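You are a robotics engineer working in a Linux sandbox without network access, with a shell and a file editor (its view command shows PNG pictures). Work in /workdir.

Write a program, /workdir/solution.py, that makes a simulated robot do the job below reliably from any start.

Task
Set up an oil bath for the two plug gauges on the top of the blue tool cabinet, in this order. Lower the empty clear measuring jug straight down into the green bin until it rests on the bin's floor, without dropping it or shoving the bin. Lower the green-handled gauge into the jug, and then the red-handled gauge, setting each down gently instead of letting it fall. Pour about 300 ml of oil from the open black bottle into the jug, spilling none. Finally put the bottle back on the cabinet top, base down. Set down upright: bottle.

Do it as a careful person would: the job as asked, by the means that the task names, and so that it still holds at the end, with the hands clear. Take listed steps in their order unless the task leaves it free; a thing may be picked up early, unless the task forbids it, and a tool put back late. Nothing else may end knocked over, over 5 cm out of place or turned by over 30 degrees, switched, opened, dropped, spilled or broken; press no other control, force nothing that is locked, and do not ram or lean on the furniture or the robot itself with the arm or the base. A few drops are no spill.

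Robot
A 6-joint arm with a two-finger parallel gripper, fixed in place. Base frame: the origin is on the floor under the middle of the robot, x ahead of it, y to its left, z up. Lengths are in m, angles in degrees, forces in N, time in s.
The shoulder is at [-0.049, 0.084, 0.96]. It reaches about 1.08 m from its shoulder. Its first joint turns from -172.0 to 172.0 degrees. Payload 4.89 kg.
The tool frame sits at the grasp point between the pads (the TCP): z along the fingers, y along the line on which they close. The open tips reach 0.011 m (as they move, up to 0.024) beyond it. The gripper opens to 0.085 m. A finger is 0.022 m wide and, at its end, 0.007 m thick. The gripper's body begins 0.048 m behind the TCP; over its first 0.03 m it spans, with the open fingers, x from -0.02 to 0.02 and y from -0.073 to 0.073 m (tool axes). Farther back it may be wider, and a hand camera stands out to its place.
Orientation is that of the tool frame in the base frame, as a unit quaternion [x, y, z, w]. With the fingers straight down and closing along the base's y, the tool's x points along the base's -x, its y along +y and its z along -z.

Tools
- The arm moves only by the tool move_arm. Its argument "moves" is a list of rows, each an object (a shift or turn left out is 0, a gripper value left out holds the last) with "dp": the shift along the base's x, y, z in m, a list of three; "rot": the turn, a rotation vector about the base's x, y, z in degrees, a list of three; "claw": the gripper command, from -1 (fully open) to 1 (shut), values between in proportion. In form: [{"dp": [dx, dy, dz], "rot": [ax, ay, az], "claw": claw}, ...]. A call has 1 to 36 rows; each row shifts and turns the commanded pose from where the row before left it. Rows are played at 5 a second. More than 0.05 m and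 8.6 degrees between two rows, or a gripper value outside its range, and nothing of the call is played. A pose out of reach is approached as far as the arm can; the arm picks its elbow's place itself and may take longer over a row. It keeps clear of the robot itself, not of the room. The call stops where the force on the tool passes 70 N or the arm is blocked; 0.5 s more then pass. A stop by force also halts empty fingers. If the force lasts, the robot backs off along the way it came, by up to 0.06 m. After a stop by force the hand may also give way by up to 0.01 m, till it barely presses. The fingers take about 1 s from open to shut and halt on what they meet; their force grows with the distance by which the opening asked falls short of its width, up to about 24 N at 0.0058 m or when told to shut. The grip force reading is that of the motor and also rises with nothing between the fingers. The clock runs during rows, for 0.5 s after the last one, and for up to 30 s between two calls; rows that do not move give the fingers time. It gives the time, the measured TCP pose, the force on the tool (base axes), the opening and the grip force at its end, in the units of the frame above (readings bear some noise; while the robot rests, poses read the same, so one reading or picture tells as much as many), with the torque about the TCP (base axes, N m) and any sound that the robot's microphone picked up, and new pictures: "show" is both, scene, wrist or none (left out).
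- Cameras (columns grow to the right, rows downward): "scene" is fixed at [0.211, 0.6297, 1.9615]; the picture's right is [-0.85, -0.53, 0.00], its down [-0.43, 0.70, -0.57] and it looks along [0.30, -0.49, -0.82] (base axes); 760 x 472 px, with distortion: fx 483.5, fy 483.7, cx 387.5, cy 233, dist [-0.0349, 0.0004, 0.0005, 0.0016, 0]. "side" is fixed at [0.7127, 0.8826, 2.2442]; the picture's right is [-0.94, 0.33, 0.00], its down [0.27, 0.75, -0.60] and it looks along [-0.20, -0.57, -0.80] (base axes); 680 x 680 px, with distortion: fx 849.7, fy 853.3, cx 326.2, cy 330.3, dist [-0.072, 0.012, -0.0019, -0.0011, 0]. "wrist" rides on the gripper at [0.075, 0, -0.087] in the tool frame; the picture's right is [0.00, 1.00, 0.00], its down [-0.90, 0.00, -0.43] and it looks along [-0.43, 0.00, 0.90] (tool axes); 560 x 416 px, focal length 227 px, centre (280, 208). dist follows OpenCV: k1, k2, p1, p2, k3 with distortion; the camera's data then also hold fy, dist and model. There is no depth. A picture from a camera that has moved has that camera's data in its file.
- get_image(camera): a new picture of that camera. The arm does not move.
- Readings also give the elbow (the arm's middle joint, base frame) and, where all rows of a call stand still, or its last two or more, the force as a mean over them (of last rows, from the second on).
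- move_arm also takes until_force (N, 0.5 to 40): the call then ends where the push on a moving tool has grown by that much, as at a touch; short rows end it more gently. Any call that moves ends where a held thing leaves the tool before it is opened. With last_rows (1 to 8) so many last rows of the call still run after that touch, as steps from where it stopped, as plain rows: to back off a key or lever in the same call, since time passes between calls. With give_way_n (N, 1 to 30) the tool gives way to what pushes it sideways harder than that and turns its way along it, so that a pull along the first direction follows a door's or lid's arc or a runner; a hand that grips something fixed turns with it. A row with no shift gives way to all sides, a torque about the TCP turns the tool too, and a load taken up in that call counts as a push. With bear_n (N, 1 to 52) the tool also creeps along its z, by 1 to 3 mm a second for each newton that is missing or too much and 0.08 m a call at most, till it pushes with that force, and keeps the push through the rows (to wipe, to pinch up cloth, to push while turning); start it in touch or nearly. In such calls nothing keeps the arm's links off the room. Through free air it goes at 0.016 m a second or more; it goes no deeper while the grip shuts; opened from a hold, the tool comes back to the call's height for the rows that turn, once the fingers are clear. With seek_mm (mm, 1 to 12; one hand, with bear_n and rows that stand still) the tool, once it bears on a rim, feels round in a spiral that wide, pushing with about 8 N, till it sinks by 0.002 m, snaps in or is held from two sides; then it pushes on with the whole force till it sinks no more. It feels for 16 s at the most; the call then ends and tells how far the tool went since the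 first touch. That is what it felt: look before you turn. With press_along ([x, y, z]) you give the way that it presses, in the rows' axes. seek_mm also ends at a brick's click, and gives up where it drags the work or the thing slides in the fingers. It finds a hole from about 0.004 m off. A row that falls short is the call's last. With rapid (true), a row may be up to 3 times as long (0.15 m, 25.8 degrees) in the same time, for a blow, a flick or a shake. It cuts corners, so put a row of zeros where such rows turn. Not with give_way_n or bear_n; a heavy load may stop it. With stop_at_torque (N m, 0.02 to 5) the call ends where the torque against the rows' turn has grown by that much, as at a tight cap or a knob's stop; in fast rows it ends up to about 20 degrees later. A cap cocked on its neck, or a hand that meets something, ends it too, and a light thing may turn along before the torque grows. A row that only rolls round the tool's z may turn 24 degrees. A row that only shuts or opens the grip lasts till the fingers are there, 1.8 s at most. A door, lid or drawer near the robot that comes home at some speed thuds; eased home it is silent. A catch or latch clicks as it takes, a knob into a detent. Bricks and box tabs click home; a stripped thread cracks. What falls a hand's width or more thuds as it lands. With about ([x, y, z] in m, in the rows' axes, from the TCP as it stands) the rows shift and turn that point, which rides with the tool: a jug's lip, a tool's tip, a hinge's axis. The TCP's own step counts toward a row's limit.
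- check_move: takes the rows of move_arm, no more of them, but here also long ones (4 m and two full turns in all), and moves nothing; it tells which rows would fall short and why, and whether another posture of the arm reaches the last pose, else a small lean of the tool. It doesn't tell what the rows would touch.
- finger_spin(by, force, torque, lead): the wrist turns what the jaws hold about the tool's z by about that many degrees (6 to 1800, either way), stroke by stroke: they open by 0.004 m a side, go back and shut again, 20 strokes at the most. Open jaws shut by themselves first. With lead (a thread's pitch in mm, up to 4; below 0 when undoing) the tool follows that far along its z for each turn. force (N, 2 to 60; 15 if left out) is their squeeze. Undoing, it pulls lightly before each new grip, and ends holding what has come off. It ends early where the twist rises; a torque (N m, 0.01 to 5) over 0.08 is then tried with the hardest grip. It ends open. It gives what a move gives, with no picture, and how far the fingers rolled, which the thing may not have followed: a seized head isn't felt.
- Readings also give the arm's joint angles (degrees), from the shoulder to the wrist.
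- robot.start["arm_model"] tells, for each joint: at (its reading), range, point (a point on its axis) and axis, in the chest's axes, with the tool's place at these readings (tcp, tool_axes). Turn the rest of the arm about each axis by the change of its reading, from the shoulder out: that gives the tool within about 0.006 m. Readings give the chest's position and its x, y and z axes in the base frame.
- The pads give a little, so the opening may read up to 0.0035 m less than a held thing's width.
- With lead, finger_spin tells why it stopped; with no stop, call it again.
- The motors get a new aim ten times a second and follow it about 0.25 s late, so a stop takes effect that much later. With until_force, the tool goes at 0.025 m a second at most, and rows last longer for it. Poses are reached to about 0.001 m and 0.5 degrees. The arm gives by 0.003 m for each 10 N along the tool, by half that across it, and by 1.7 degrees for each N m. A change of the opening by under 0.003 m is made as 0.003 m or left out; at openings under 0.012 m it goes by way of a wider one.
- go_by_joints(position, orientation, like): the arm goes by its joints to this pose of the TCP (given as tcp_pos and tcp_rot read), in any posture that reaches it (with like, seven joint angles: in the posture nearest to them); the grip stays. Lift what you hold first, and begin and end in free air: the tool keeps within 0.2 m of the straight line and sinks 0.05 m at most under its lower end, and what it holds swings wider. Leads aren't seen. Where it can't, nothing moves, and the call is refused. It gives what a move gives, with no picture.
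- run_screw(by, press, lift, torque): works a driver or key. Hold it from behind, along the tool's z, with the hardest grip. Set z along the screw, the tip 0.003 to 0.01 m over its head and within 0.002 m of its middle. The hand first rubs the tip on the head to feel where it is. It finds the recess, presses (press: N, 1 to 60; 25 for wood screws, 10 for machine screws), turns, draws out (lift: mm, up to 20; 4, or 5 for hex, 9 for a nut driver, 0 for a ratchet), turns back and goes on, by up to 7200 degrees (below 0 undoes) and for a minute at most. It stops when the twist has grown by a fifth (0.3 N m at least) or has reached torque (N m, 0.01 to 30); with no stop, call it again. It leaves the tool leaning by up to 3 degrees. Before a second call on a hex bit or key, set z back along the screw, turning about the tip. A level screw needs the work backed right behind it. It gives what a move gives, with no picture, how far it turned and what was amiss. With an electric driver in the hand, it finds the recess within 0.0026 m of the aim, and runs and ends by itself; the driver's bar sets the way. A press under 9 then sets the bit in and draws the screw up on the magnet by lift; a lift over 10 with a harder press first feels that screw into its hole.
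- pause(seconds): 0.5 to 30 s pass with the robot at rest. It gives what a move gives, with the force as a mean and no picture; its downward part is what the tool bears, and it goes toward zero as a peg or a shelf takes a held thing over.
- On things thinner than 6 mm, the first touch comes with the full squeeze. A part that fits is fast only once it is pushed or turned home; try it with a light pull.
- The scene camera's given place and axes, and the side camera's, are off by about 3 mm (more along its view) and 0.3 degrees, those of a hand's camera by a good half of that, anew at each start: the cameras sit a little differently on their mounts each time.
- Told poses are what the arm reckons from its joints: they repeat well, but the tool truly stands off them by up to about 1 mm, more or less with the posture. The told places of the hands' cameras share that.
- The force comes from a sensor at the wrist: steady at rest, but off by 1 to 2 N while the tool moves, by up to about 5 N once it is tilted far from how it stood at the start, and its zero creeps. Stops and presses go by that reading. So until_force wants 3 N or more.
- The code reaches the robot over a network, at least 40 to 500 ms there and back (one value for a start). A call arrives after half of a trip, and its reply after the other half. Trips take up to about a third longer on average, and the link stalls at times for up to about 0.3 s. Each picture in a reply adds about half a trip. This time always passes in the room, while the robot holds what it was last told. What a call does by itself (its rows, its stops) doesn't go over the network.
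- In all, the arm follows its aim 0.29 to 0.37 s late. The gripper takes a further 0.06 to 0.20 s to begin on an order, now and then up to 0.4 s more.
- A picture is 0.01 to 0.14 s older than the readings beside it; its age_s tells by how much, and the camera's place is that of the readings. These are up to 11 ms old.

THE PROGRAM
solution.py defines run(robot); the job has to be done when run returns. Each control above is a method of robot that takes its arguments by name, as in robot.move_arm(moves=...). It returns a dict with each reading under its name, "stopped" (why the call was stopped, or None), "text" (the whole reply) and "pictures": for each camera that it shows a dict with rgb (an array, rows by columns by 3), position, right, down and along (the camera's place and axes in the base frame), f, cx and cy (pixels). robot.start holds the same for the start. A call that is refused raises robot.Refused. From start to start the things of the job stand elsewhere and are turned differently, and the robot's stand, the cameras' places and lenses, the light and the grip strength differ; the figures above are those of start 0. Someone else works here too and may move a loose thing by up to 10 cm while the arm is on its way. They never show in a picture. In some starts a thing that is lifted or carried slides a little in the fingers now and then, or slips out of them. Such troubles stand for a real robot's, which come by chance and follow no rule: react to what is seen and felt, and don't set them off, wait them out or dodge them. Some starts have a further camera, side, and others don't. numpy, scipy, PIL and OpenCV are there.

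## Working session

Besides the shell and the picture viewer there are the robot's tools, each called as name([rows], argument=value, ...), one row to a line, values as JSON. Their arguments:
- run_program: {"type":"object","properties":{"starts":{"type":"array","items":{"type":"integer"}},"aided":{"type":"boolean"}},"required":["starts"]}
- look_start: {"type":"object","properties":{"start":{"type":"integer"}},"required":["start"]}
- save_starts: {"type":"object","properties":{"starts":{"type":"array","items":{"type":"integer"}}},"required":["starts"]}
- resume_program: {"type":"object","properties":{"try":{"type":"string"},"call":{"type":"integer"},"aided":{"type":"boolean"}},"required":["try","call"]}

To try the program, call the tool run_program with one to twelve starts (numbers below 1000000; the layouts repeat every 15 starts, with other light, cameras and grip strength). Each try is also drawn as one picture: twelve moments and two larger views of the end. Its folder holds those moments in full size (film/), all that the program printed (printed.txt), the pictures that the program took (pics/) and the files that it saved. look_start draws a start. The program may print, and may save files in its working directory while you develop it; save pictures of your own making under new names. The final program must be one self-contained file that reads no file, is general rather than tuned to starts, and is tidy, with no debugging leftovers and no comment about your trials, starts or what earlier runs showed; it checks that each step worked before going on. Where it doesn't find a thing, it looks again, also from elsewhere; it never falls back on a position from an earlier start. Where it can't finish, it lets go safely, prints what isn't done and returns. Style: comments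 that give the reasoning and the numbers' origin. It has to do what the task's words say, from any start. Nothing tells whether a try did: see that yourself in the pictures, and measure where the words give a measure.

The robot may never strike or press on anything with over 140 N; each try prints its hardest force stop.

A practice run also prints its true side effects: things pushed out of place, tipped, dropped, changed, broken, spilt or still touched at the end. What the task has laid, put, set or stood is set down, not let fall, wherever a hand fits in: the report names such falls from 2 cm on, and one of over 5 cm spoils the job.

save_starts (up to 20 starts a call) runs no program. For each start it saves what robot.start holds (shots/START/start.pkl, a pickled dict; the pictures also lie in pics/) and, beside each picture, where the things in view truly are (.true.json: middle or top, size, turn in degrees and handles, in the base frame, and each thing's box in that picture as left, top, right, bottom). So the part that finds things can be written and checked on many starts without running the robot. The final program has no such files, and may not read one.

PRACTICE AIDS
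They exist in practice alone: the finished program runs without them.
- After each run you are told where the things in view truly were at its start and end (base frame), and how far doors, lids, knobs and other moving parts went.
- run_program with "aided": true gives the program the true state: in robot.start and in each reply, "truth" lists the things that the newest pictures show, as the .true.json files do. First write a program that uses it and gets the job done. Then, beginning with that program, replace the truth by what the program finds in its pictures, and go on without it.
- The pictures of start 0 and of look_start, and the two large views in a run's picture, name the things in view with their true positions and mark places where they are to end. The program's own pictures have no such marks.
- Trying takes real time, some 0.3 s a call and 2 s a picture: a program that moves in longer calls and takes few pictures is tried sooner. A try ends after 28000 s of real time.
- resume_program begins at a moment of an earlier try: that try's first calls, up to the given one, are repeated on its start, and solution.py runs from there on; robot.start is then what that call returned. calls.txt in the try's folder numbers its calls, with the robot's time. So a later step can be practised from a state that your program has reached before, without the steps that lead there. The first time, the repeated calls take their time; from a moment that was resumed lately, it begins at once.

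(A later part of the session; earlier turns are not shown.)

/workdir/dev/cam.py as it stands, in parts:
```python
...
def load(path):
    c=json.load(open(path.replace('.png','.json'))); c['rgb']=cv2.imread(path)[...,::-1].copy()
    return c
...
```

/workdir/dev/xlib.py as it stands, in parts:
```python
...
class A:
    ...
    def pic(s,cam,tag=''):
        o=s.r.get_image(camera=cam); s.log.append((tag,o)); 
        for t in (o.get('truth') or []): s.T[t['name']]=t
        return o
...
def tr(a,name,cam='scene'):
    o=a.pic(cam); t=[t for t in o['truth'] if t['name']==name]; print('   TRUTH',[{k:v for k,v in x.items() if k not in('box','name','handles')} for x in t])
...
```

```bash
cd /workdir; mkdir -p src; cat > src/10_head.py <<'E'
"""Set up an oil bath: jug into the bin, two gauges into the jug, 300 ml of oil, bottle back.

Things are found by fitting their outlines to the scene and wrist pictures.  Each move is
tried on a sphere model of the arm first, each set-down ends at a felt touch, and the oil
is weighed out with the wrist's force sensor.

Units are m, degrees, N and s.  A "spot" is (x, y, yaw) of a thing that stands upright.
"""
import itertools

import cv2
import numpy as np
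from scipy.spatial.transform import Rotation

# Sizes of the furniture and the things, measured in calibrated pictures of them.
TOP = 0.96                     # the mat on the cabinet, above the floor
MAT = (0.218, 0.328)           # its half depth and half width, inside the blue lip
WALL = 0.235                   # from the mat's middle to the wall behind it
SHELF = 0.435                  # from the mat's middle to the shelving on its right
BIN = (0.1175, 0.075, 0.125)   # half length, half width, height; its yaw points to the low front
FLOOR = 0.004                  # thickness of the bin's floor, and of the jug's
JUG_R, JUG_H = 0.0585, 0.145   # the jug's rim; its yaw points to the handle
SPOUT_R, HANDLE_R = 0.073, 0.101
GAUGE_H, GAUGE_BASE_R, GAUGE_BASE_H, GAUGE_FLATS = 0.097, 0.017, 0.028, 0.018
BOTTLE_H, NECK_R = 0.210, 0.016  # its yaw lies along the wide side
# Cross sections of the bottle: height, half width, half thickness.
BOTTLE = np.array([(0.004, 0.0575, 0.028), (0.14, 0.0585, 0.029), (0.15, 0.056, 0.028),
                   (0.16, 0.051, 0.027), (0.18, 0.031, 0.021), (0.193, NECK_R, NECK_R)])

UP = np.array([0.0, 0.0, 1.0])


class Trouble(Exception):
    """A step cannot be finished."""


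def unit(yaw):
    """Level unit vector."""
    return np.array([np.cos(np.radians(yaw)), np.sin(np.radians(yaw)), 0.0])


def bearing(v):
    return float(np.degrees(np.arctan2(v[1], v[0])))


def wrap(angle, period=360.0):
    return (angle + period / 2) % period - period / 2


def axes_of(yaw):
    """Rows: the x, y and z axes of a thing that is turned by yaw."""
    return np.array([unit(yaw), unit(yaw + 90), UP])


def place(spot, local):
    """Points given in a thing's own frame (origin on the mat under it), in the base frame."""
    return np.asarray(local, float) @ axes_of(spot[2]) + (spot[0], spot[1], TOP)


def local_to(spot, points):
    return (np.asarray(points, float) - (spot[0], spot[1], TOP)) @ axes_of(spot[2]).T


def apart(a, b):
    return float(np.hypot(a[0] - b[0], a[1] - b[1]))


E
cat > src/20_vision.py <<'E'
# ---------------------------------------------------------------- pictures

class View:
    """One picture with its camera.  `hidden` are spheres (x, y, z, r) that block the view."""

    def __init__(self, picture, hidden=()):
        self.eye = np.array(picture['position'], float)
        self.axes = np.array([picture[k] for k in ('right', 'down', 'along')], float)
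        self.f = np.array([picture['f'], picture.get('fy', picture['f'])], np.float32)
        self.centre = np.array([picture['cx'], picture['cy']], np.float32) - 0.5
        self.dist = [float(k) for k in picture.get('dist', ())]
        rgb = picture['rgb'].astype(np.float32)
        # Walls, floor and mat are grey, so the median pixel's tint is the colour cast.
        tint = np.median(((rgb + 5) / (rgb.mean(2, keepdims=True) + 5))[::4, ::4].reshape(-1, 3), 0)
        r, g, b = cv2.split(rgb / tint)
        # The logarithm makes dark-on-dark edges count; the offset keeps the grain down.
        self.maps = {'light': np.log((r + g + b) / 3 + 15), 'green': g - np.maximum(r, b),
                     'red': r - 2 * np.maximum(g, b) + np.minimum(g, b), 'blue': b - r,
                     'wood': np.minimum(r - g, g - b)}
        for name in ('green', 'red', 'blue', 'wood'):
            self.maps[name] = np.maximum(self.maps[name], 0)
        self.blurred = {}
        self.open = np.ones(r.shape, np.float32)
        for sphere in hidden:
            self.hide(ball(sphere[:3], sphere[3]))

    def hide(self, points):
        """Leave out the part of the picture that a convex body covers."""
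        points = points[(points - self.eye) @ self.axes[2] > 0.01]
        if len(points) > 2:
            hull = cv2.convexHull(self.project(points).clip(-3000, 3000).astype(np.int32))
            cv2.fillConvexPoly(self.open, hull, 0)

    def project(self, points):
        c = (points - self.eye).astype(np.float32) @ self.axes.T.astype(np.float32)
        xy = c[..., :2] / np.maximum(c[..., 2:], 0.005)
        if self.dist:
            k1, k2, p1, p2, k3 = self.dist
            xy = xy.clip(-1.3, 1.3)  # the lens polynomial folds back far outside the picture
            x, y = xy[..., 0], xy[..., 1]
            rr = x * x + y * y
            gain = 1 + rr * (k1 + rr * (k2 + rr * k3))
            xy = np.stack([x * gain + 2 * p1 * x * y + p2 * (rr + 2 * x * x),
                           y * gain + 2 * p2 * x * y + p1 * (rr + 2 * y * y)], -1)
        return xy * self.f + self.centre

    def pixels_per_m(self, point):
        return float(self.f[0]) / max((point - self.eye) @ self.axes[2], 0.03)

    def sample(self, name, blur, pixels):
        if (name, blur) not in self.blurred:
            self.blurred[name, blur] = cv2.GaussianBlur(self.maps[name], (0, 0), blur)
        return cv2.remap(self.blurred[name, blur], pixels, None, cv2.INTER_LINEAR,
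                         borderMode=cv2.BORDER_REPLICATE)

    def shows(self, pixels):
        return cv2.remap(self.open, pixels, None, cv2.INTER_NEAREST)


def ring(a, b, z, count=24, power=2.0):
    """A level superellipse, anticlockwise: an ellipse at power 2, boxier above."""
    t = np.arange(count) * 2 * np.pi / count
    c, s = np.cos(t), np.sin(t)
    return np.stack([a * np.sign(c) * abs(c) ** (2 / power),
                     b * np.sign(s) * abs(s) ** (2 / power), np.full(count, z)], 1)


def ball(centre, radius):
    return np.asarray(centre) + radius * BALL


BALL = np.vstack([ring(np.cos(t), np.cos(t), np.sin(t), 10) for t in np.linspace(-1.3, 1.3, 6)])


def trace(view, corners, count, closed=True):
    """Evenly spread points on a line through corners, and its normals in the picture.

    The normals point outward where the line runs anticlockwise as the camera sees it.
    """
    if closed:
        corners = np.vstack([corners, corners[:1]])
    pixels = view.project(corners)
    steps = np.diff(pixels, axis=0)
    lengths = np.hypot(*steps.T) + 1e-6
    ends = np.cumsum(lengths)
    at = (np.arange(count) + 0.5) / count * ends[-1]
    i = np.searchsorted(ends, at)
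    part = ((ends[i] - at) / lengths[i])[:, None]
    normals = steps[i, ::-1] / lengths[i, None] * (-1, 1)
    return corners[i] * part + corners[i + 1] * (1 - part), normals.astype(np.float32)


def silhouette(view, body, count):
    order = cv2.convexHull(view.project(body), clockwise=True, returnPoints=False)[:, 0]
    return trace(view, body[order], count)


def only(line, keep):
    return line[0][keep], line[1][keep]


# A model gives a thing's lines in a view as (points, normals, map, kind, contrast), where kind
# is "inside" (the map is higher within), "ridge" (a thin bright line) or "any".  contrast is the
# step in that map that counts as half a match.

def cabinet_lines(view, spot):
    a, b = MAT
    corners = [(a, b, 0.005), (a, -b, 0.005), (-a, -b, 0.005), (-a, b, 0.005)]
    return [(*trace(view, place(spot, corners), 160), 'blue', 'inside', 15)]


def bin_lines(view, spot):
    a, b, h = BIN
    # The walls lean out by 4 mm.  The front one is cut down to 0.075 between two posts.
    body = [(x * (a - d), y * (b - d), z) for x in (1, -1) for y in (1, -1)
            for z, d in ((0.0, 0.004), (h, 0.0))]
    notch = [(a, y * (b - 0.012), z) for y, z in ((-1, h), (-1, 0.075), (1, 0.075), (1, h))]
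    hull = silhouette(view, place(spot, body), 120)
    p = local_to(spot, hull[0])
    gap = (p[:, 0] > a - 0.001) & (abs(p[:, 1]) < b - 0.012) & (p[:, 2] > h - 0.001)
    lines = [(*only(hull, ~gap), 'green', 'inside', 15)]
    if gap.any():
        points, normals = trace(view, place(spot, notch), int(gap.sum()), closed=False)
        outward = np.sign(normals[len(normals) // 2] @ hull[1][gap][0])
        lines.append((points, normals * outward, 'green', 'inside', 15))
    rim = [(x * (a - 0.0015), y * (b - 0.0015), h) for x, y in ((1, 1), (-1, 1), (-1, -1), (1, -1))]
    return lines + [(*trace(view, place(spot, rim), 60, closed=False), 'light', 'ridge', 0.06)]


def jug_rim():
    """The rim is round but for the spout, which rises out of it over 45 degrees either side."""
    t = np.arange(0.0, 360.0, 5.0)
    r = JUG_R + (SPOUT_R - JUG_R) * np.interp(abs(t - 180), (0, 5, 10, 20, 30, 45),
                                              (1, 0.9, 0.68, 0.3, 0.09, 0))
    return np.stack([r * np.cos(np.radians(t)), r * np.sin(np.radians(t)), np.full(len(t), JUG_H)], 1)


JUG_RIM = jug_rim()
JUG_HANDLE = np.array([(0.062, -0.0105, 0.13), (0.096, -0.0105, 0.125),
                       (0.096, 0.0105, 0.125), (0.062, 0.0105, 0.13)])


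def jug_lines(view, spot, lift=0.0):
    up = lift * UP
    return [(*trace(view, place(spot, JUG_RIM + up), 100), 'light', 'ridge', 0.06),
            (*trace(view, place(spot, ring(0.047, 0.047, 0.003) + up), 30), 'light', 'inside', 0.1),
            (*trace(view, place(spot, JUG_HANDLE + up), 24, closed=False), 'light', 'inside', 0.1)]


def jug_in_bin_lines(view, spot):
    return jug_lines(view, spot, FLOOR)


BOTTLE_BODY = np.vstack([ring(a, b, z, 24, 2 + 3 * (a - NECK_R) / 0.0425) for z, a, b in BOTTLE])
BOTTLE_MOUTH = ring(NECK_R, NECK_R, BOTTLE_H)


def bottle_lines(view, spot):
    return [(*silhouette(view, place(spot, BOTTLE_BODY), 90), 'light', 'any', 0.15),
            (*trace(view, place(spot, BOTTLE_MOUTH), 24), 'light', 'any', 0.15)]


GAUGE_HANDLE = np.vstack([ring(0.0104, 0.0104, z, 6) for z in (GAUGE_BASE_H, GAUGE_H)])


def gauge_model(colour, lift=0.0):
    """The coloured six-sided handle (yaw points to a corner) on its bright steel plug."""
    def lines(view, spot):
        plug = ring(GAUGE_BASE_R, GAUGE_BASE_R, GAUGE_BASE_H + lift)
        return [(*silhouette(view, place(spot, GAUGE_HANDLE + lift * UP), 48), colour, 'inside', 20),
                (*trace(view, place(spot, plug), 16), 'light', 'inside', 0.3)]
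    return lines


def stamp_lines(view, spot):
    """The wooden knob of the rubber stamp, the only tall piece of the clutter."""
    return [(*silhouette(view, place(spot, ball((0, 0, 0.063), 0.015)), 24), 'wood', 'inside', 10)]


def match(model, views, spot, shifts, step):
    """How well the views show the model at spot + each of shifts: (summed match, points seen).

    A point's match lies between -1 and 1.  `step`, the spacing of the shifts, sets how far from
    a line the picture is sampled.
    """
    total, seen = np.zeros(len(shifts)), np.zeros(len(shifts))
    for view in views:
        step_px = step * view.pixels_per_m(place(spot, (0, 0, 0.1)))
        for points, normals, name, kind, contrast in model(view, spot):
            if not len(points):
                continue
            reach = max(1.7 if kind == 'ridge' else 1.3, 0.7 * step_px)
            blur = max(0.7, round(0.3 * step_px * 2) / 2)
            pixels = view.project(points + shifts[:, None])
            inner = view.sample(name, blur, pixels - np.float32(reach) * normals)
            outer = view.sample(name, blur, pixels + np.float32(reach) * normals)
            if kind == 'inside':
                rise = inner - outer
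            else:
                middle = view.sample(name, blur, pixels)
                rise = middle - (inner + outer) / 2 - abs(inner - outer) / 4
                rise = np.maximum(rise, 0) if kind == 'ridge' else np.maximum(
                    abs(inner - outer), 2 * abs(middle - (inner + outer) / 2))
            shown = view.shows(pixels)
            total += (shown * rise / (abs(rise) + contrast)).sum(1)
            seen += shown.sum(1)
    return total, seen


def grid(step, count):
    """A square of count by count level shifts."""
    k = (np.arange(count) - (count - 1) / 2) * step
    return np.array([(x, y, 0.0) for x in k for y in k])


def best_near(model, views, spot, yaws, shifts, step):
    """The best of the spots at these yaws and shifts: (summed match, spot, points seen)."""
    results = []
    for yaw in yaws:
        total, seen = match(model, views, (spot[0], spot[1], yaw), shifts, step)
        i = int(total.argmax())
        results.append((total[i], (spot[0] + shifts[i, 0], spot[1] + shifts[i, 1], yaw), seen[i]))
    return max(results)


def refine(model, views, spot, step, turn):
    """Climb to the best fit with ever finer steps.  Gives the spot and its mean match."""
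    while True:
        yaws = spot[2] + turn * np.array((-1, 0, 1) if turn else (0,))
        for _ in range(3):
            total, better, seen = best_near(model, views, spot, yaws, grid(step, 5), step)
            moved = better[2] != spot[2] or apart(better, spot) > 1.5 * step
            yaws, spot = yaws + better[2] - spot[2], better
            if not moved:
                break
        if step < 0.0006:
            # What is mostly hidden must not pass on the strength of a few points.
            in_one_view = sum(len(line[0]) for line in model(views[0], spot))
            return spot, total / max(seen, 0.6 * in_one_view)
        step, turn = step / 2, turn / 2


class Kind:
    """A model with its search steps: on the mat, and in yaw for the rough and the full search."""

    def __init__(self, model, step, rough_yaws, yaws, least):
        self.model, self.step, self.least = model, step, least
        self.rough_yaws, self.yaws = list(rough_yaws), list(yaws)
        self.turn = (self.yaws[1] - self.yaws[0]) / 2 if len(self.yaws) > 1 else 0

    def search(self, views, cells):
        """Best fit within the CELL-wide squares around the points `cells`."""
        shifts = grid(self.step, int(np.ceil(CELL / self.step)))
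        rough = sorted((best_near(self.model, views, c, self.rough_yaws, shifts, self.step)
                        for c in cells), reverse=True)
        finer = [best_near(self.model, views, spot, self.yaws, grid(self.step / 2, 7), self.step / 2)
                 for _, spot, _ in rough[:5]]
        return self.refine(views, max(finer)[1])

    def refine(self, views, spot):
        return refine(self.model, views, spot, self.step / 2, self.turn)


CELL = 0.06
KINDS = {
    'bin': Kind(bin_lines, 0.012, range(0, 180, 15), range(0, 360, 10), 0.3),
    'jug': Kind(jug_lines, 0.004, (0, 180), range(0, 360, 10), 0.15),
    'bottle': Kind(bottle_lines, 0.006, range(0, 180, 20), range(0, 180, 10), 0.3),
    'green': Kind(gauge_model('green'), 0.006, (0,), range(0, 60, 15), 0.25),
    'red': Kind(gauge_model('red'), 0.006, (0,), range(0, 60, 15), 0.25),
    'stamp': Kind(stamp_lines, 0.008, (0,), (0,), 0.3),
}


def cells_on(cabinet):
    xs, ys = np.arange(-3, 3.1) * CELL, np.arange(-5, 5.1) * CELL
    return [place(cabinet, (x, y, 0)) for x in xs for y in ys]


def find_cabinet(views):
    """The dark mat inside its blue lip, sought in a map of the room at the height of the mat."""
    step, count = 0.008, 301
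    k = (np.arange(count) - count // 2) * step
    plane = np.stack([*np.meshgrid(k, k), np.full((count, count), TOP + 0.005)], -1)
    blue, dark = np.zeros((2, count, count), np.float32)
    for view in views:
        pixels = view.project(plane)
        shown, light = view.shows(pixels), np.exp(view.sample('light', 1.0, pixels))
        is_blue = (view.sample('blue', 1.0, pixels) / light / 0.4).clip(0, 1)
        blue += shown * is_blue
        dark += shown * (1 - is_blue) * ((130 - light) / 40).clip(-1, 1)
    near = plane[count // 2 - 55:count // 2 + 56, count // 2 - 55:count // 2 + 56]
    found = []
    for yaw in range(0, 180, 3):
        edge = (abs(near @ axes_of(yaw).T)[..., :2] - MAT).max(-1)
        lip, border, mat = (edge > -0.004) & (edge < 0.016), (edge > -0.03) & (edge < -0.008), edge < 0
        score = (cv2.filter2D(blue, -1, lip / lip.sum() - border / border.sum())
                 + cv2.filter2D(dark, -1, mat / mat.sum()))
        row, column = np.unravel_index(score.argmax(), score.shape)
        found.append((score.max(), (k[column], k[row], yaw)))
    x, y, yaw = max(found)[1]
    # The cabinet faces the robot: its yaw is made to point away from it, to the wall.
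    yaw = wrap(yaw if unit(yaw) @ (x, y, 0) > 0 else yaw + 180)
    return refine(cabinet_lines, views, (x, y, yaw), step, 1.5)


E
cat > dev/common.py <<'E'
import sys,os,pickle,json,glob,time,numpy as np,cv2
sys.path.insert(0,'/workdir/dev')
for f in sorted(glob.glob('/workdir/src/*.py')): exec(compile(open(f).read(),f,'exec'))
def truth_spots(things):
    S={}
    for t in things:
        n=t['name']; c=t.get('centre') or t.get('top'); y=t.get('yaw',0)
        if n=='measuring jug': p=np.array(c)-0.015*unit(y); S['jug']=(p[0],p[1],y)
        if n=='parts bin': S['bin']=(c[0],c[1],y-90)
        if n=='motor oil bottle': S['bottle']=(c[0],c[1],y)
        if n=='green plug gauge': S['green']=(c[0],c[1],y)
        if n=='red plug gauge': S['red']=(c[0],c[1],y)
        if n=='tool cabinet top': S['cabinet']=(c[0],c[1],y+90)
        if n=='rubber stamp': S['stamp']=(c[0],c[1],0)
        if n=='ink pad': S['pad']=(c[0],c[1],y)
        if n=='lid': S['lid']=(c[0],c[1],y)
    return S
def shot_truth(s):
    S={}
    for f in glob.glob(f'/workdir/shots/{s}/pics/*.true.json'): S.update(truth_spots(json.load(open(f))['things']))
    return S
PER={'jug':360,'bin':360,'bottle':180,'green':60,'red':60,'cabinet':360,'stamp':1}
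def err(k,sp,tr): return '%s(%+.1f %+.1f %+.1f)'%(k[:3],(sp[0]-tr[0])*1e3,(sp[1]-tr[1])*1e3,wrap(sp[2]-tr[2],PER[k]))
def overlay(pic,view,items,sc=2):
    im=cv2.resize(pic['rgb'],None,fx=sc,fy=sc,interpolation=cv2.INTER_CUBIC); im=(255*(im/255.)**0.7).astype(np.uint8)
    for model,sp in items:
        for pts,n,*_ in model(view,sp):
            for p,nn in zip(view.project(pts),n):
                q=(p+.5)*sc-.5; cv2.line(im,tuple(np.round(q).astype(int)),tuple(np.round(q+nn*2).astype(int)),(255,0,255),1)
    return im
E
cat > dev/t_cab.py <<'E'
from common import *
for s in range(55):
    d=pickle.load(open(f'shots/{s}/start.pkl','rb')); T=shot_truth(s)
    t=time.time(); sp,q=find_cabinet([View(d['pictures']['scene'])])
    print(s,err('cabinet',sp,T['cabinet']),'%.2f'%q,end=' | ' if s%4<3 else '\n')
print(time.time()-t)
E
python3 dev/t_cab.py
```

```text
0 cab(-2.0 +3.0 -0.1) 0.67 | 1 cab(+7.5 +2.0 -0.2) 0.66 | 2 cab(+0.0 +2.0 +0.4) 0.60 | 3 cab(+1.5 +8.5 +0.0) 0.60
4 cab(+0.0 -6.0 +0.2) 0.61 | 5 cab(-1.5 +11.0 +0.0) 0.62 | 6 cab(+0.0 -2.0 +0.6) 0.56 | 7 cab(-4.5 +1.0 -0.4) 0.65
8 cab(-1.0 +3.5 +0.0) 0.64 | 9 cab(-2.5 +0.0 +0.4) 0.63 | 10 cab(+7.5 +4.5 +0.2) 0.61 | 11 cab(+0.0 +5.0 +0.0) 0.63
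12 cab(+2.0 +7.5 +0.3) 0.61 | 13 cab(-3.0 -4.0 +0.1) 0.62 | 14 cab(+1.0 -5.5 -0.1) 0.66 | 15 cab(+2.0 -0.5 -0.3) 0.63
16 cab(-11.0 +7.5 -0.1) 0.67 | 17 cab(+2.5 -1.0 +0.2) 0.61 | 18 cab(-0.5 -2.0 +0.3) 0.65 | 19 cab(+1.0 +4.5 +0.0) 0.59
20 cab(-4.0 +6.0 -0.1) 0.64 | 21 cab(+2.0 -0.5 -0.2) 0.59 | 22 cab(+0.0 -4.0 +0.3) 0.64 | 23 cab(+1.5 +8.5 -0.3) 0.64
24 cab(-3.5 +1.0 +0.6) 0.48 | 25 cab(+4.5 +0.5 +0.7) 0.59 | 26 cab(+5.0 +5.5 +0.1) 0.64 | 27 cab(+2.0 +0.5 +0.1) 0.57
28 cab(+3.5 +6.0 -0.2) 0.63 | 29 cab(-0.5 -0.5 +0.1) 0.59 | 30 cab(-2.0 +3.0 +0.2) 0.65 | 31 cab(+3.5 +6.5 +0.1) 0.67
32 cab(+2.5 -0.5 +0.1) 0.66 | 33 cab(-9.5 -6.5 -0.2) 0.64 | 34 cab(-7.0 +4.0 -0.1) 0.64 | 35 cab(+1.0 +2.0 +0.1) 0.57
36 cab(-4.0 +2.0 +0.0) 0.57 | 37 cab(-3.0 +2.5 -0.1) 0.62 | 38 cab(+1.0 +0.0 +0.2) 0.62 | 39 cab(-0.5 +4.5 +0.0) 0.56
40 cab(+1.0 -0.5 +0.0) 0.61 | 41 cab(-7.0 +3.0 +0.0) 0.63 | 42 cab(-0.5 -0.5 +0.0) 0.62 | 43 cab(-3.0 +4.0 -0.1) 0.64
44 cab(+2.0 -13.5 +0.4) 0.38 | 45 cab(+2.0 -3.0 +0.0) 0.65 | 46 cab(-2.0 +3.5 -0.4) 0.64 | 47 cab(-1.0 +6.5 +0.0) 0.67
48 cab(-1.5 +5.0 +0.0) 0.60 | 49 cab(+0.0 -3.0 +0.0) 0.63 | 50 cab(+2.0 -7.5 -0.1) 0.53 | 51 cab(-1.5 +3.5 +0.1) 0.49
52 cab(+3.0 -3.0 +0.0) 0.53 | 53 cab(-7.0 +6.0 +0.2) 0.64 | 54 cab(+2.5 +3.0 +0.2) 0.63 | 0.5372388362884521
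```

```bash
cd /workdir && ls && ls src dev runs
```

```text
dev
pics
runs
shots
solution.py
src
start0
dev:
cam.py
common.py
m.png
m0.png
m1.png
m2.png
m3.png
mont.py
mp.py
pr.sh
t_cab.py
x1.py
x2.py
x3.py
x4.py
x5.py
x6.py
xlib.py

runs:
002_start0
003_start4
004_start1
005_start1
006_start1
009_start0
009_start10
009_start11
009_start12
009_start13
009_start2
009_start4
009_start5
009_start6
009_start7
009_start8
009_start9

src:
10_head.py
20_vision.py
```

```bash
cd /workdir && cat src/10_head.py src/20_vision.py
```

```text
"""Set up an oil bath: jug into the bin, two gauges into the jug, 300 ml of oil, bottle back.

Things are found by fitting their outlines to the scene and wrist pictures.  Each move is
tried on a sphere model of the arm first, each set-down ends at a felt touch, and the oil
is weighed out with the wrist's force sensor.

Units are m, degrees, N and s.  A "spot" is (x, y, yaw) of a thing that stands upright.
"""
import itertools

import cv2
import numpy as np
from scipy.spatial.transform import Rotation

# Sizes of the furniture and the things, measured in calibrated pictures of them.
TOP = 0.96                     # the mat on the cabinet, above the floor
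MAT = (0.218, 0.328)           # its half depth and half width, inside the blue lip
WALL = 0.235                   # from the mat's middle to the wall behind it
SHELF = 0.435                  # from the mat's middle to the shelving on its right
BIN = (0.1175, 0.075, 0.125)   # half length, half width, height; its yaw points to the low front
FLOOR = 0.004                  # thickness of the bin's floor, and of the jug's
JUG_R, JUG_H = 0.0585, 0.145   # the jug's rim; its yaw points to the handle
SPOUT_R, HANDLE_R = 0.073, 0.101
GAUGE_H, GAUGE_BASE_R, GAUGE_BASE_H, GAUGE_FLATS = 0.097, 0.017, 0.028, 0.018
BOTTLE_H, NECK_R = 0.210, 0.016  # its yaw lies along the wide side
# Cross sections of the bottle: height, half width, half thickness.
BOTTLE = np.array([(0.004, 0.0575, 0.028), (0.14, 0.0585, 0.029), (0.15, 0.056, 0.028),
                   (0.16, 0.051, 0.027), (0.18, 0.031, 0.021), (0.193, NECK_R, NECK_R)])

UP = np.array([0.0, 0.0, 1.0])


class Trouble(Exception):
    """A step cannot be finished."""


def unit(yaw):
    """Level unit vector."""
    return np.array([np.cos(np.radians(yaw)), np.sin(np.radians(yaw)), 0.0])


def bearing(v):
    return float(np.degrees(np.arctan2(v[1], v[0])))


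def wrap(angle, period=360.0):
    return (angle + period / 2) % period - period / 2


def axes_of(yaw):
    """Rows: the x, y and z axes of a thing that is turned by yaw."""
    return np.array([unit(yaw), unit(yaw + 90), UP])


def place(spot, local):
    """Points given in a thing's own frame (origin on the mat under it), in the base frame."""
    return np.asarray(local, float) @ axes_of(spot[2]) + (spot[0], spot[1], TOP)


def local_to(spot, points):
    return (np.asarray(points, float) - (spot[0], spot[1], TOP)) @ axes_of(spot[2]).T


def apart(a, b):
    return float(np.hypot(a[0] - b[0], a[1] - b[1]))


# ---------------------------------------------------------------- pictures

class View:
    """One picture with its camera.  `hidden` are spheres (x, y, z, r) that block the view."""

    def __init__(self, picture, hidden=()):
        self.eye = np.array(picture['position'], float)
        self.axes = np.array([picture[k] for k in ('right', 'down', 'along')], float)
        self.f = np.array([picture['f'], picture.get('fy', picture['f'])], np.float32)
        self.centre = np.array([picture['cx'], picture['cy']], np.float32) - 0.5
        self.dist = [float(k) for k in picture.get('dist', ())]
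        rgb = picture['rgb'].astype(np.float32)
        # Walls, floor and mat are grey, so the median pixel's tint is the colour cast.
        tint = np.median(((rgb + 5) / (rgb.mean(2, keepdims=True) + 5))[::4, ::4].reshape(-1, 3), 0)
        r, g, b = cv2.split(rgb / tint)
        # The logarithm makes dark-on-dark edges count; the offset keeps the grain down.
        self.maps = {'light': np.log((r + g + b) / 3 + 15), 'green': g - np.maximum(r, b),
                     'red': r - 2 * np.maximum(g, b) + np.minimum(g, b), 'blue': b - r,
                     'wood': np.minimum(r - g, g - b)}
        for name in ('green', 'red', 'blue', 'wood'):
            self.maps[name] = np.maximum(self.maps[name], 0)
        self.blurred = {}
        self.open = np.ones(r.shape, np.float32)
        for sphere in hidden:
            self.hide(ball(sphere[:3], sphere[3]))

    def hide(self, points):
        """Leave out the part of the picture that a convex body covers."""
        points = points[(points - self.eye) @ self.axes[2] > 0.01]
        if len(points) > 2:
            hull = cv2.convexHull(self.project(points).clip(-3000, 3000).astype(np.int32))
            cv2.fillConvexPoly(self.open, hull, 0)

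    def project(self, points):
        c = (points - self.eye).astype(np.float32) @ self.axes.T.astype(np.float32)
        xy = c[..., :2] / np.maximum(c[..., 2:], 0.005)
        if self.dist:
            k1, k2, p1, p2, k3 = self.dist
            xy = xy.clip(-1.3, 1.3)  # the lens polynomial folds back far outside the picture
            x, y = xy[..., 0], xy[..., 1]
            rr = x * x + y * y
            gain = 1 + rr * (k1 + rr * (k2 + rr * k3))
            xy = np.stack([x * gain + 2 * p1 * x * y + p2 * (rr + 2 * x * x),
                           y * gain + 2 * p2 * x * y + p1 * (rr + 2 * y * y)], -1)
        return xy * self.f + self.centre

    def pixels_per_m(self, point):
        return float(self.f[0]) / max((point - self.eye) @ self.axes[2], 0.03)

    def sample(self, name, blur, pixels):
        if (name, blur) not in self.blurred:
            self.blurred[name, blur] = cv2.GaussianBlur(self.maps[name], (0, 0), blur)
        return cv2.remap(self.blurred[name, blur], pixels, None, cv2.INTER_LINEAR,
                         borderMode=cv2.BORDER_REPLICATE)

    def shows(self, pixels):
        return cv2.remap(self.open, pixels, None, cv2.INTER_NEAREST)


def ring(a, b, z, count=24, power=2.0):
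    """A level superellipse, anticlockwise: an ellipse at power 2, boxier above."""
    t = np.arange(count) * 2 * np.pi / count
    c, s = np.cos(t), np.sin(t)
    return np.stack([a * np.sign(c) * abs(c) ** (2 / power),
                     b * np.sign(s) * abs(s) ** (2 / power), np.full(count, z)], 1)


def ball(centre, radius):
    return np.asarray(centre) + radius * BALL


BALL = np.vstack([ring(np.cos(t), np.cos(t), np.sin(t), 10) for t in np.linspace(-1.3, 1.3, 6)])


def trace(view, corners, count, closed=True):
    """Evenly spread points on a line through corners, and its normals in the picture.

    The normals point outward where the line runs anticlockwise as the camera sees it.
    """
    if closed:
        corners = np.vstack([corners, corners[:1]])
    pixels = view.project(corners)
    steps = np.diff(pixels, axis=0)
    lengths = np.hypot(*steps.T) + 1e-6
    ends = np.cumsum(lengths)
    at = (np.arange(count) + 0.5) / count * ends[-1]
    i = np.searchsorted(ends, at)
    part = ((ends[i] - at) / lengths[i])[:, None]
    normals = steps[i, ::-1] / lengths[i, None] * (-1, 1)
    return corners[i] * part + corners[i + 1] * (1 - part), normals.astype(np.float32)


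def silhouette(view, body, count):
    order = cv2.convexHull(view.project(body), clockwise=True, returnPoints=False)[:, 0]
    return trace(view, body[order], count)


def only(line, keep):
    return line[0][keep], line[1][keep]


# A model gives a thing's lines in a view as (points, normals, map, kind, contrast), where kind
# is "inside" (the map is higher within), "ridge" (a thin bright line) or "any".  contrast is the
# step in that map that counts as half a match.

def cabinet_lines(view, spot):
    a, b = MAT
    corners = [(a, b, 0.005), (a, -b, 0.005), (-a, -b, 0.005), (-a, b, 0.005)]
    return [(*trace(view, place(spot, corners), 160), 'blue', 'inside', 15)]


def bin_lines(view, spot):
    a, b, h = BIN
    # The walls lean out by 4 mm.  The front one is cut down to 0.075 between two posts.
    body = [(x * (a - d), y * (b - d), z) for x in (1, -1) for y in (1, -1)
            for z, d in ((0.0, 0.004), (h, 0.0))]
    notch = [(a, y * (b - 0.012), z) for y, z in ((-1, h), (-1, 0.075), (1, 0.075), (1, h))]
    hull = silhouette(view, place(spot, body), 120)
    p = local_to(spot, hull[0])
    gap = (p[:, 0] > a - 0.001) & (abs(p[:, 1]) < b - 0.012) & (p[:, 2] > h - 0.001)
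    lines = [(*only(hull, ~gap), 'green', 'inside', 15)]
    if gap.any():
        points, normals = trace(view, place(spot, notch), int(gap.sum()), closed=False)
        outward = np.sign(normals[len(normals) // 2] @ hull[1][gap][0])
        lines.append((points, normals * outward, 'green', 'inside', 15))
    rim = [(x * (a - 0.0015), y * (b - 0.0015), h) for x, y in ((1, 1), (-1, 1), (-1, -1), (1, -1))]
    return lines + [(*trace(view, place(spot, rim), 60, closed=False), 'light', 'ridge', 0.06)]


def jug_rim():
    """The rim is round but for the spout, which rises out of it over 45 degrees either side."""
    t = np.arange(0.0, 360.0, 5.0)
    r = JUG_R + (SPOUT_R - JUG_R) * np.interp(abs(t - 180), (0, 5, 10, 20, 30, 45),
                                              (1, 0.9, 0.68, 0.3, 0.09, 0))
    return np.stack([r * np.cos(np.radians(t)), r * np.sin(np.radians(t)), np.full(len(t), JUG_H)], 1)


JUG_RIM = jug_rim()
JUG_HANDLE = np.array([(0.062, -0.0105, 0.13), (0.096, -0.0105, 0.125),
                       (0.096, 0.0105, 0.125), (0.062, 0.0105, 0.13)])


def jug_lines(view, spot, lift=0.0):
    up = lift * UP
    return [(*trace(view, place(spot, JUG_RIM + up), 100), 'light', 'ridge', 0.06),
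            (*trace(view, place(spot, ring(0.047, 0.047, 0.003) + up), 30), 'light', 'inside', 0.1),
            (*trace(view, place(spot, JUG_HANDLE + up), 24, closed=False), 'light', 'inside', 0.1)]


def jug_in_bin_lines(view, spot):
    return jug_lines(view, spot, FLOOR)


BOTTLE_BODY = np.vstack([ring(a, b, z, 24, 2 + 3 * (a - NECK_R) / 0.0425) for z, a, b in BOTTLE])
BOTTLE_MOUTH = ring(NECK_R, NECK_R, BOTTLE_H)


def bottle_lines(view, spot):
    return [(*silhouette(view, place(spot, BOTTLE_BODY), 90), 'light', 'any', 0.15),
            (*trace(view, place(spot, BOTTLE_MOUTH), 24), 'light', 'any', 0.15)]


GAUGE_HANDLE = np.vstack([ring(0.0104, 0.0104, z, 6) for z in (GAUGE_BASE_H, GAUGE_H)])


def gauge_model(colour, lift=0.0):
    """The coloured six-sided handle (yaw points to a corner) on its bright steel plug."""
    def lines(view, spot):
        plug = ring(GAUGE_BASE_R, GAUGE_BASE_R, GAUGE_BASE_H + lift)
        return [(*silhouette(view, place(spot, GAUGE_HANDLE + lift * UP), 48), colour, 'inside', 20),
                (*trace(view, place(spot, plug), 16), 'light', 'inside', 0.3)]
    return lines


def stamp_lines(view, spot):
    """The wooden knob of the rubber stamp, the only tall piece of the clutter."""
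    return [(*silhouette(view, place(spot, ball((0, 0, 0.063), 0.015)), 24), 'wood', 'inside', 10)]


def match(model, views, spot, shifts, step):
    """How well the views show the model at spot + each of shifts: (summed match, points seen).

    A point's match lies between -1 and 1.  `step`, the spacing of the shifts, sets how far from
    a line the picture is sampled.
    """
    total, seen = np.zeros(len(shifts)), np.zeros(len(shifts))
    for view in views:
        step_px = step * view.pixels_per_m(place(spot, (0, 0, 0.1)))
        for points, normals, name, kind, contrast in model(view, spot):
            if not len(points):
                continue
            reach = max(1.7 if kind == 'ridge' else 1.3, 0.7 * step_px)
            blur = max(0.7, round(0.3 * step_px * 2) / 2)
            pixels = view.project(points + shifts[:, None])
            inner = view.sample(name, blur, pixels - np.float32(reach) * normals)
            outer = view.sample(name, blur, pixels + np.float32(reach) * normals)
            if kind == 'inside':
                rise = inner - outer
            else:
                middle = view.sample(name, blur, pixels)
                rise = middle - (inner + outer) / 2 - abs(inner - outer) / 4
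                rise = np.maximum(rise, 0) if kind == 'ridge' else np.maximum(
                    abs(inner - outer), 2 * abs(middle - (inner + outer) / 2))
            shown = view.shows(pixels)
            total += (shown * rise / (abs(rise) + contrast)).sum(1)
            seen += shown.sum(1)
    return total, seen


def grid(step, count):
    """A square of count by count level shifts."""
    k = (np.arange(count) - (count - 1) / 2) * step
    return np.array([(x, y, 0.0) for x in k for y in k])


def best_near(model, views, spot, yaws, shifts, step):
    """The best of the spots at these yaws and shifts: (summed match, spot, points seen)."""
    results = []
    for yaw in yaws:
        total, seen = match(model, views, (spot[0], spot[1], yaw), shifts, step)
        i = int(total.argmax())
        results.append((total[i], (spot[0] + shifts[i, 0], spot[1] + shifts[i, 1], yaw), seen[i]))
    return max(results)


def refine(model, views, spot, step, turn):
    """Climb to the best fit with ever finer steps.  Gives the spot and its mean match."""
    while True:
        yaws = spot[2] + turn * np.array((-1, 0, 1) if turn else (0,))
        for _ in range(3):
            total, better, seen = best_near(model, views, spot, yaws, grid(step, 5), step)
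            moved = better[2] != spot[2] or apart(better, spot) > 1.5 * step
            yaws, spot = yaws + better[2] - spot[2], better
            if not moved:
                break
        if step < 0.0006:
            # What is mostly hidden must not pass on the strength of a few points.
            in_one_view = sum(len(line[0]) for line in model(views[0], spot))
            return spot, total / max(seen, 0.6 * in_one_view)
        step, turn = step / 2, turn / 2


class Kind:
    """A model with its search steps: on the mat, and in yaw for the rough and the full search."""

    def __init__(self, model, step, rough_yaws, yaws, least):
        self.model, self.step, self.least = model, step, least
        self.rough_yaws, self.yaws = list(rough_yaws), list(yaws)
        self.turn = (self.yaws[1] - self.yaws[0]) / 2 if len(self.yaws) > 1 else 0

    def search(self, views, cells):
        """Best fit within the CELL-wide squares around the points `cells`."""
        shifts = grid(self.step, int(np.ceil(CELL / self.step)))
        rough = sorted((best_near(self.model, views, c, self.rough_yaws, shifts, self.step)
                        for c in cells), reverse=True)
        finer = [best_near(self.model, views, spot, self.yaws, grid(self.step / 2, 7), self.step / 2)
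                 for _, spot, _ in rough[:5]]
        return self.refine(views, max(finer)[1])

    def refine(self, views, spot):
        return refine(self.model, views, spot, self.step / 2, self.turn)


CELL = 0.06
KINDS = {
    'bin': Kind(bin_lines, 0.012, range(0, 180, 15), range(0, 360, 10), 0.3),
    'jug': Kind(jug_lines, 0.004, (0, 180), range(0, 360, 10), 0.15),
    'bottle': Kind(bottle_lines, 0.006, range(0, 180, 20), range(0, 180, 10), 0.3),
    'green': Kind(gauge_model('green'), 0.006, (0,), range(0, 60, 15), 0.25),
    'red': Kind(gauge_model('red'), 0.006, (0,), range(0, 60, 15), 0.25),
    'stamp': Kind(stamp_lines, 0.008, (0,), (0,), 0.3),
}


def cells_on(cabinet):
    xs, ys = np.arange(-3, 3.1) * CELL, np.arange(-5, 5.1) * CELL
    return [place(cabinet, (x, y, 0)) for x in xs for y in ys]


def find_cabinet(views):
    """The dark mat inside its blue lip, sought in a map of the room at the height of the mat."""
    step, count = 0.008, 301
    k = (np.arange(count) - count // 2) * step
    plane = np.stack([*np.meshgrid(k, k), np.full((count, count), TOP + 0.005)], -1)
    blue, dark = np.zeros((2, count, count), np.float32)
    for view in views:
        pixels = view.project(plane)
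        shown, light = view.shows(pixels), np.exp(view.sample('light', 1.0, pixels))
        is_blue = (view.sample('blue', 1.0, pixels) / light / 0.4).clip(0, 1)
        blue += shown * is_blue
        dark += shown * (1 - is_blue) * ((130 - light) / 40).clip(-1, 1)
    near = plane[count // 2 - 55:count // 2 + 56, count // 2 - 55:count // 2 + 56]
    found = []
    for yaw in range(0, 180, 3):
        edge = (abs(near @ axes_of(yaw).T)[..., :2] - MAT).max(-1)
        lip, border, mat = (edge > -0.004) & (edge < 0.016), (edge > -0.03) & (edge < -0.008), edge < 0
        score = (cv2.filter2D(blue, -1, lip / lip.sum() - border / border.sum())
                 + cv2.filter2D(dark, -1, mat / mat.sum()))
        row, column = np.unravel_index(score.argmax(), score.shape)
        found.append((score.max(), (k[column], k[row], yaw)))
    x, y, yaw = max(found)[1]
    # The cabinet faces the robot: its yaw is made to point away from it, to the wall.
    yaw = wrap(yaw if unit(yaw) @ (x, y, 0) > 0 else yaw + 180)
    return refine(cabinet_lines, views, (x, y, yaw), step, 1.5)
```

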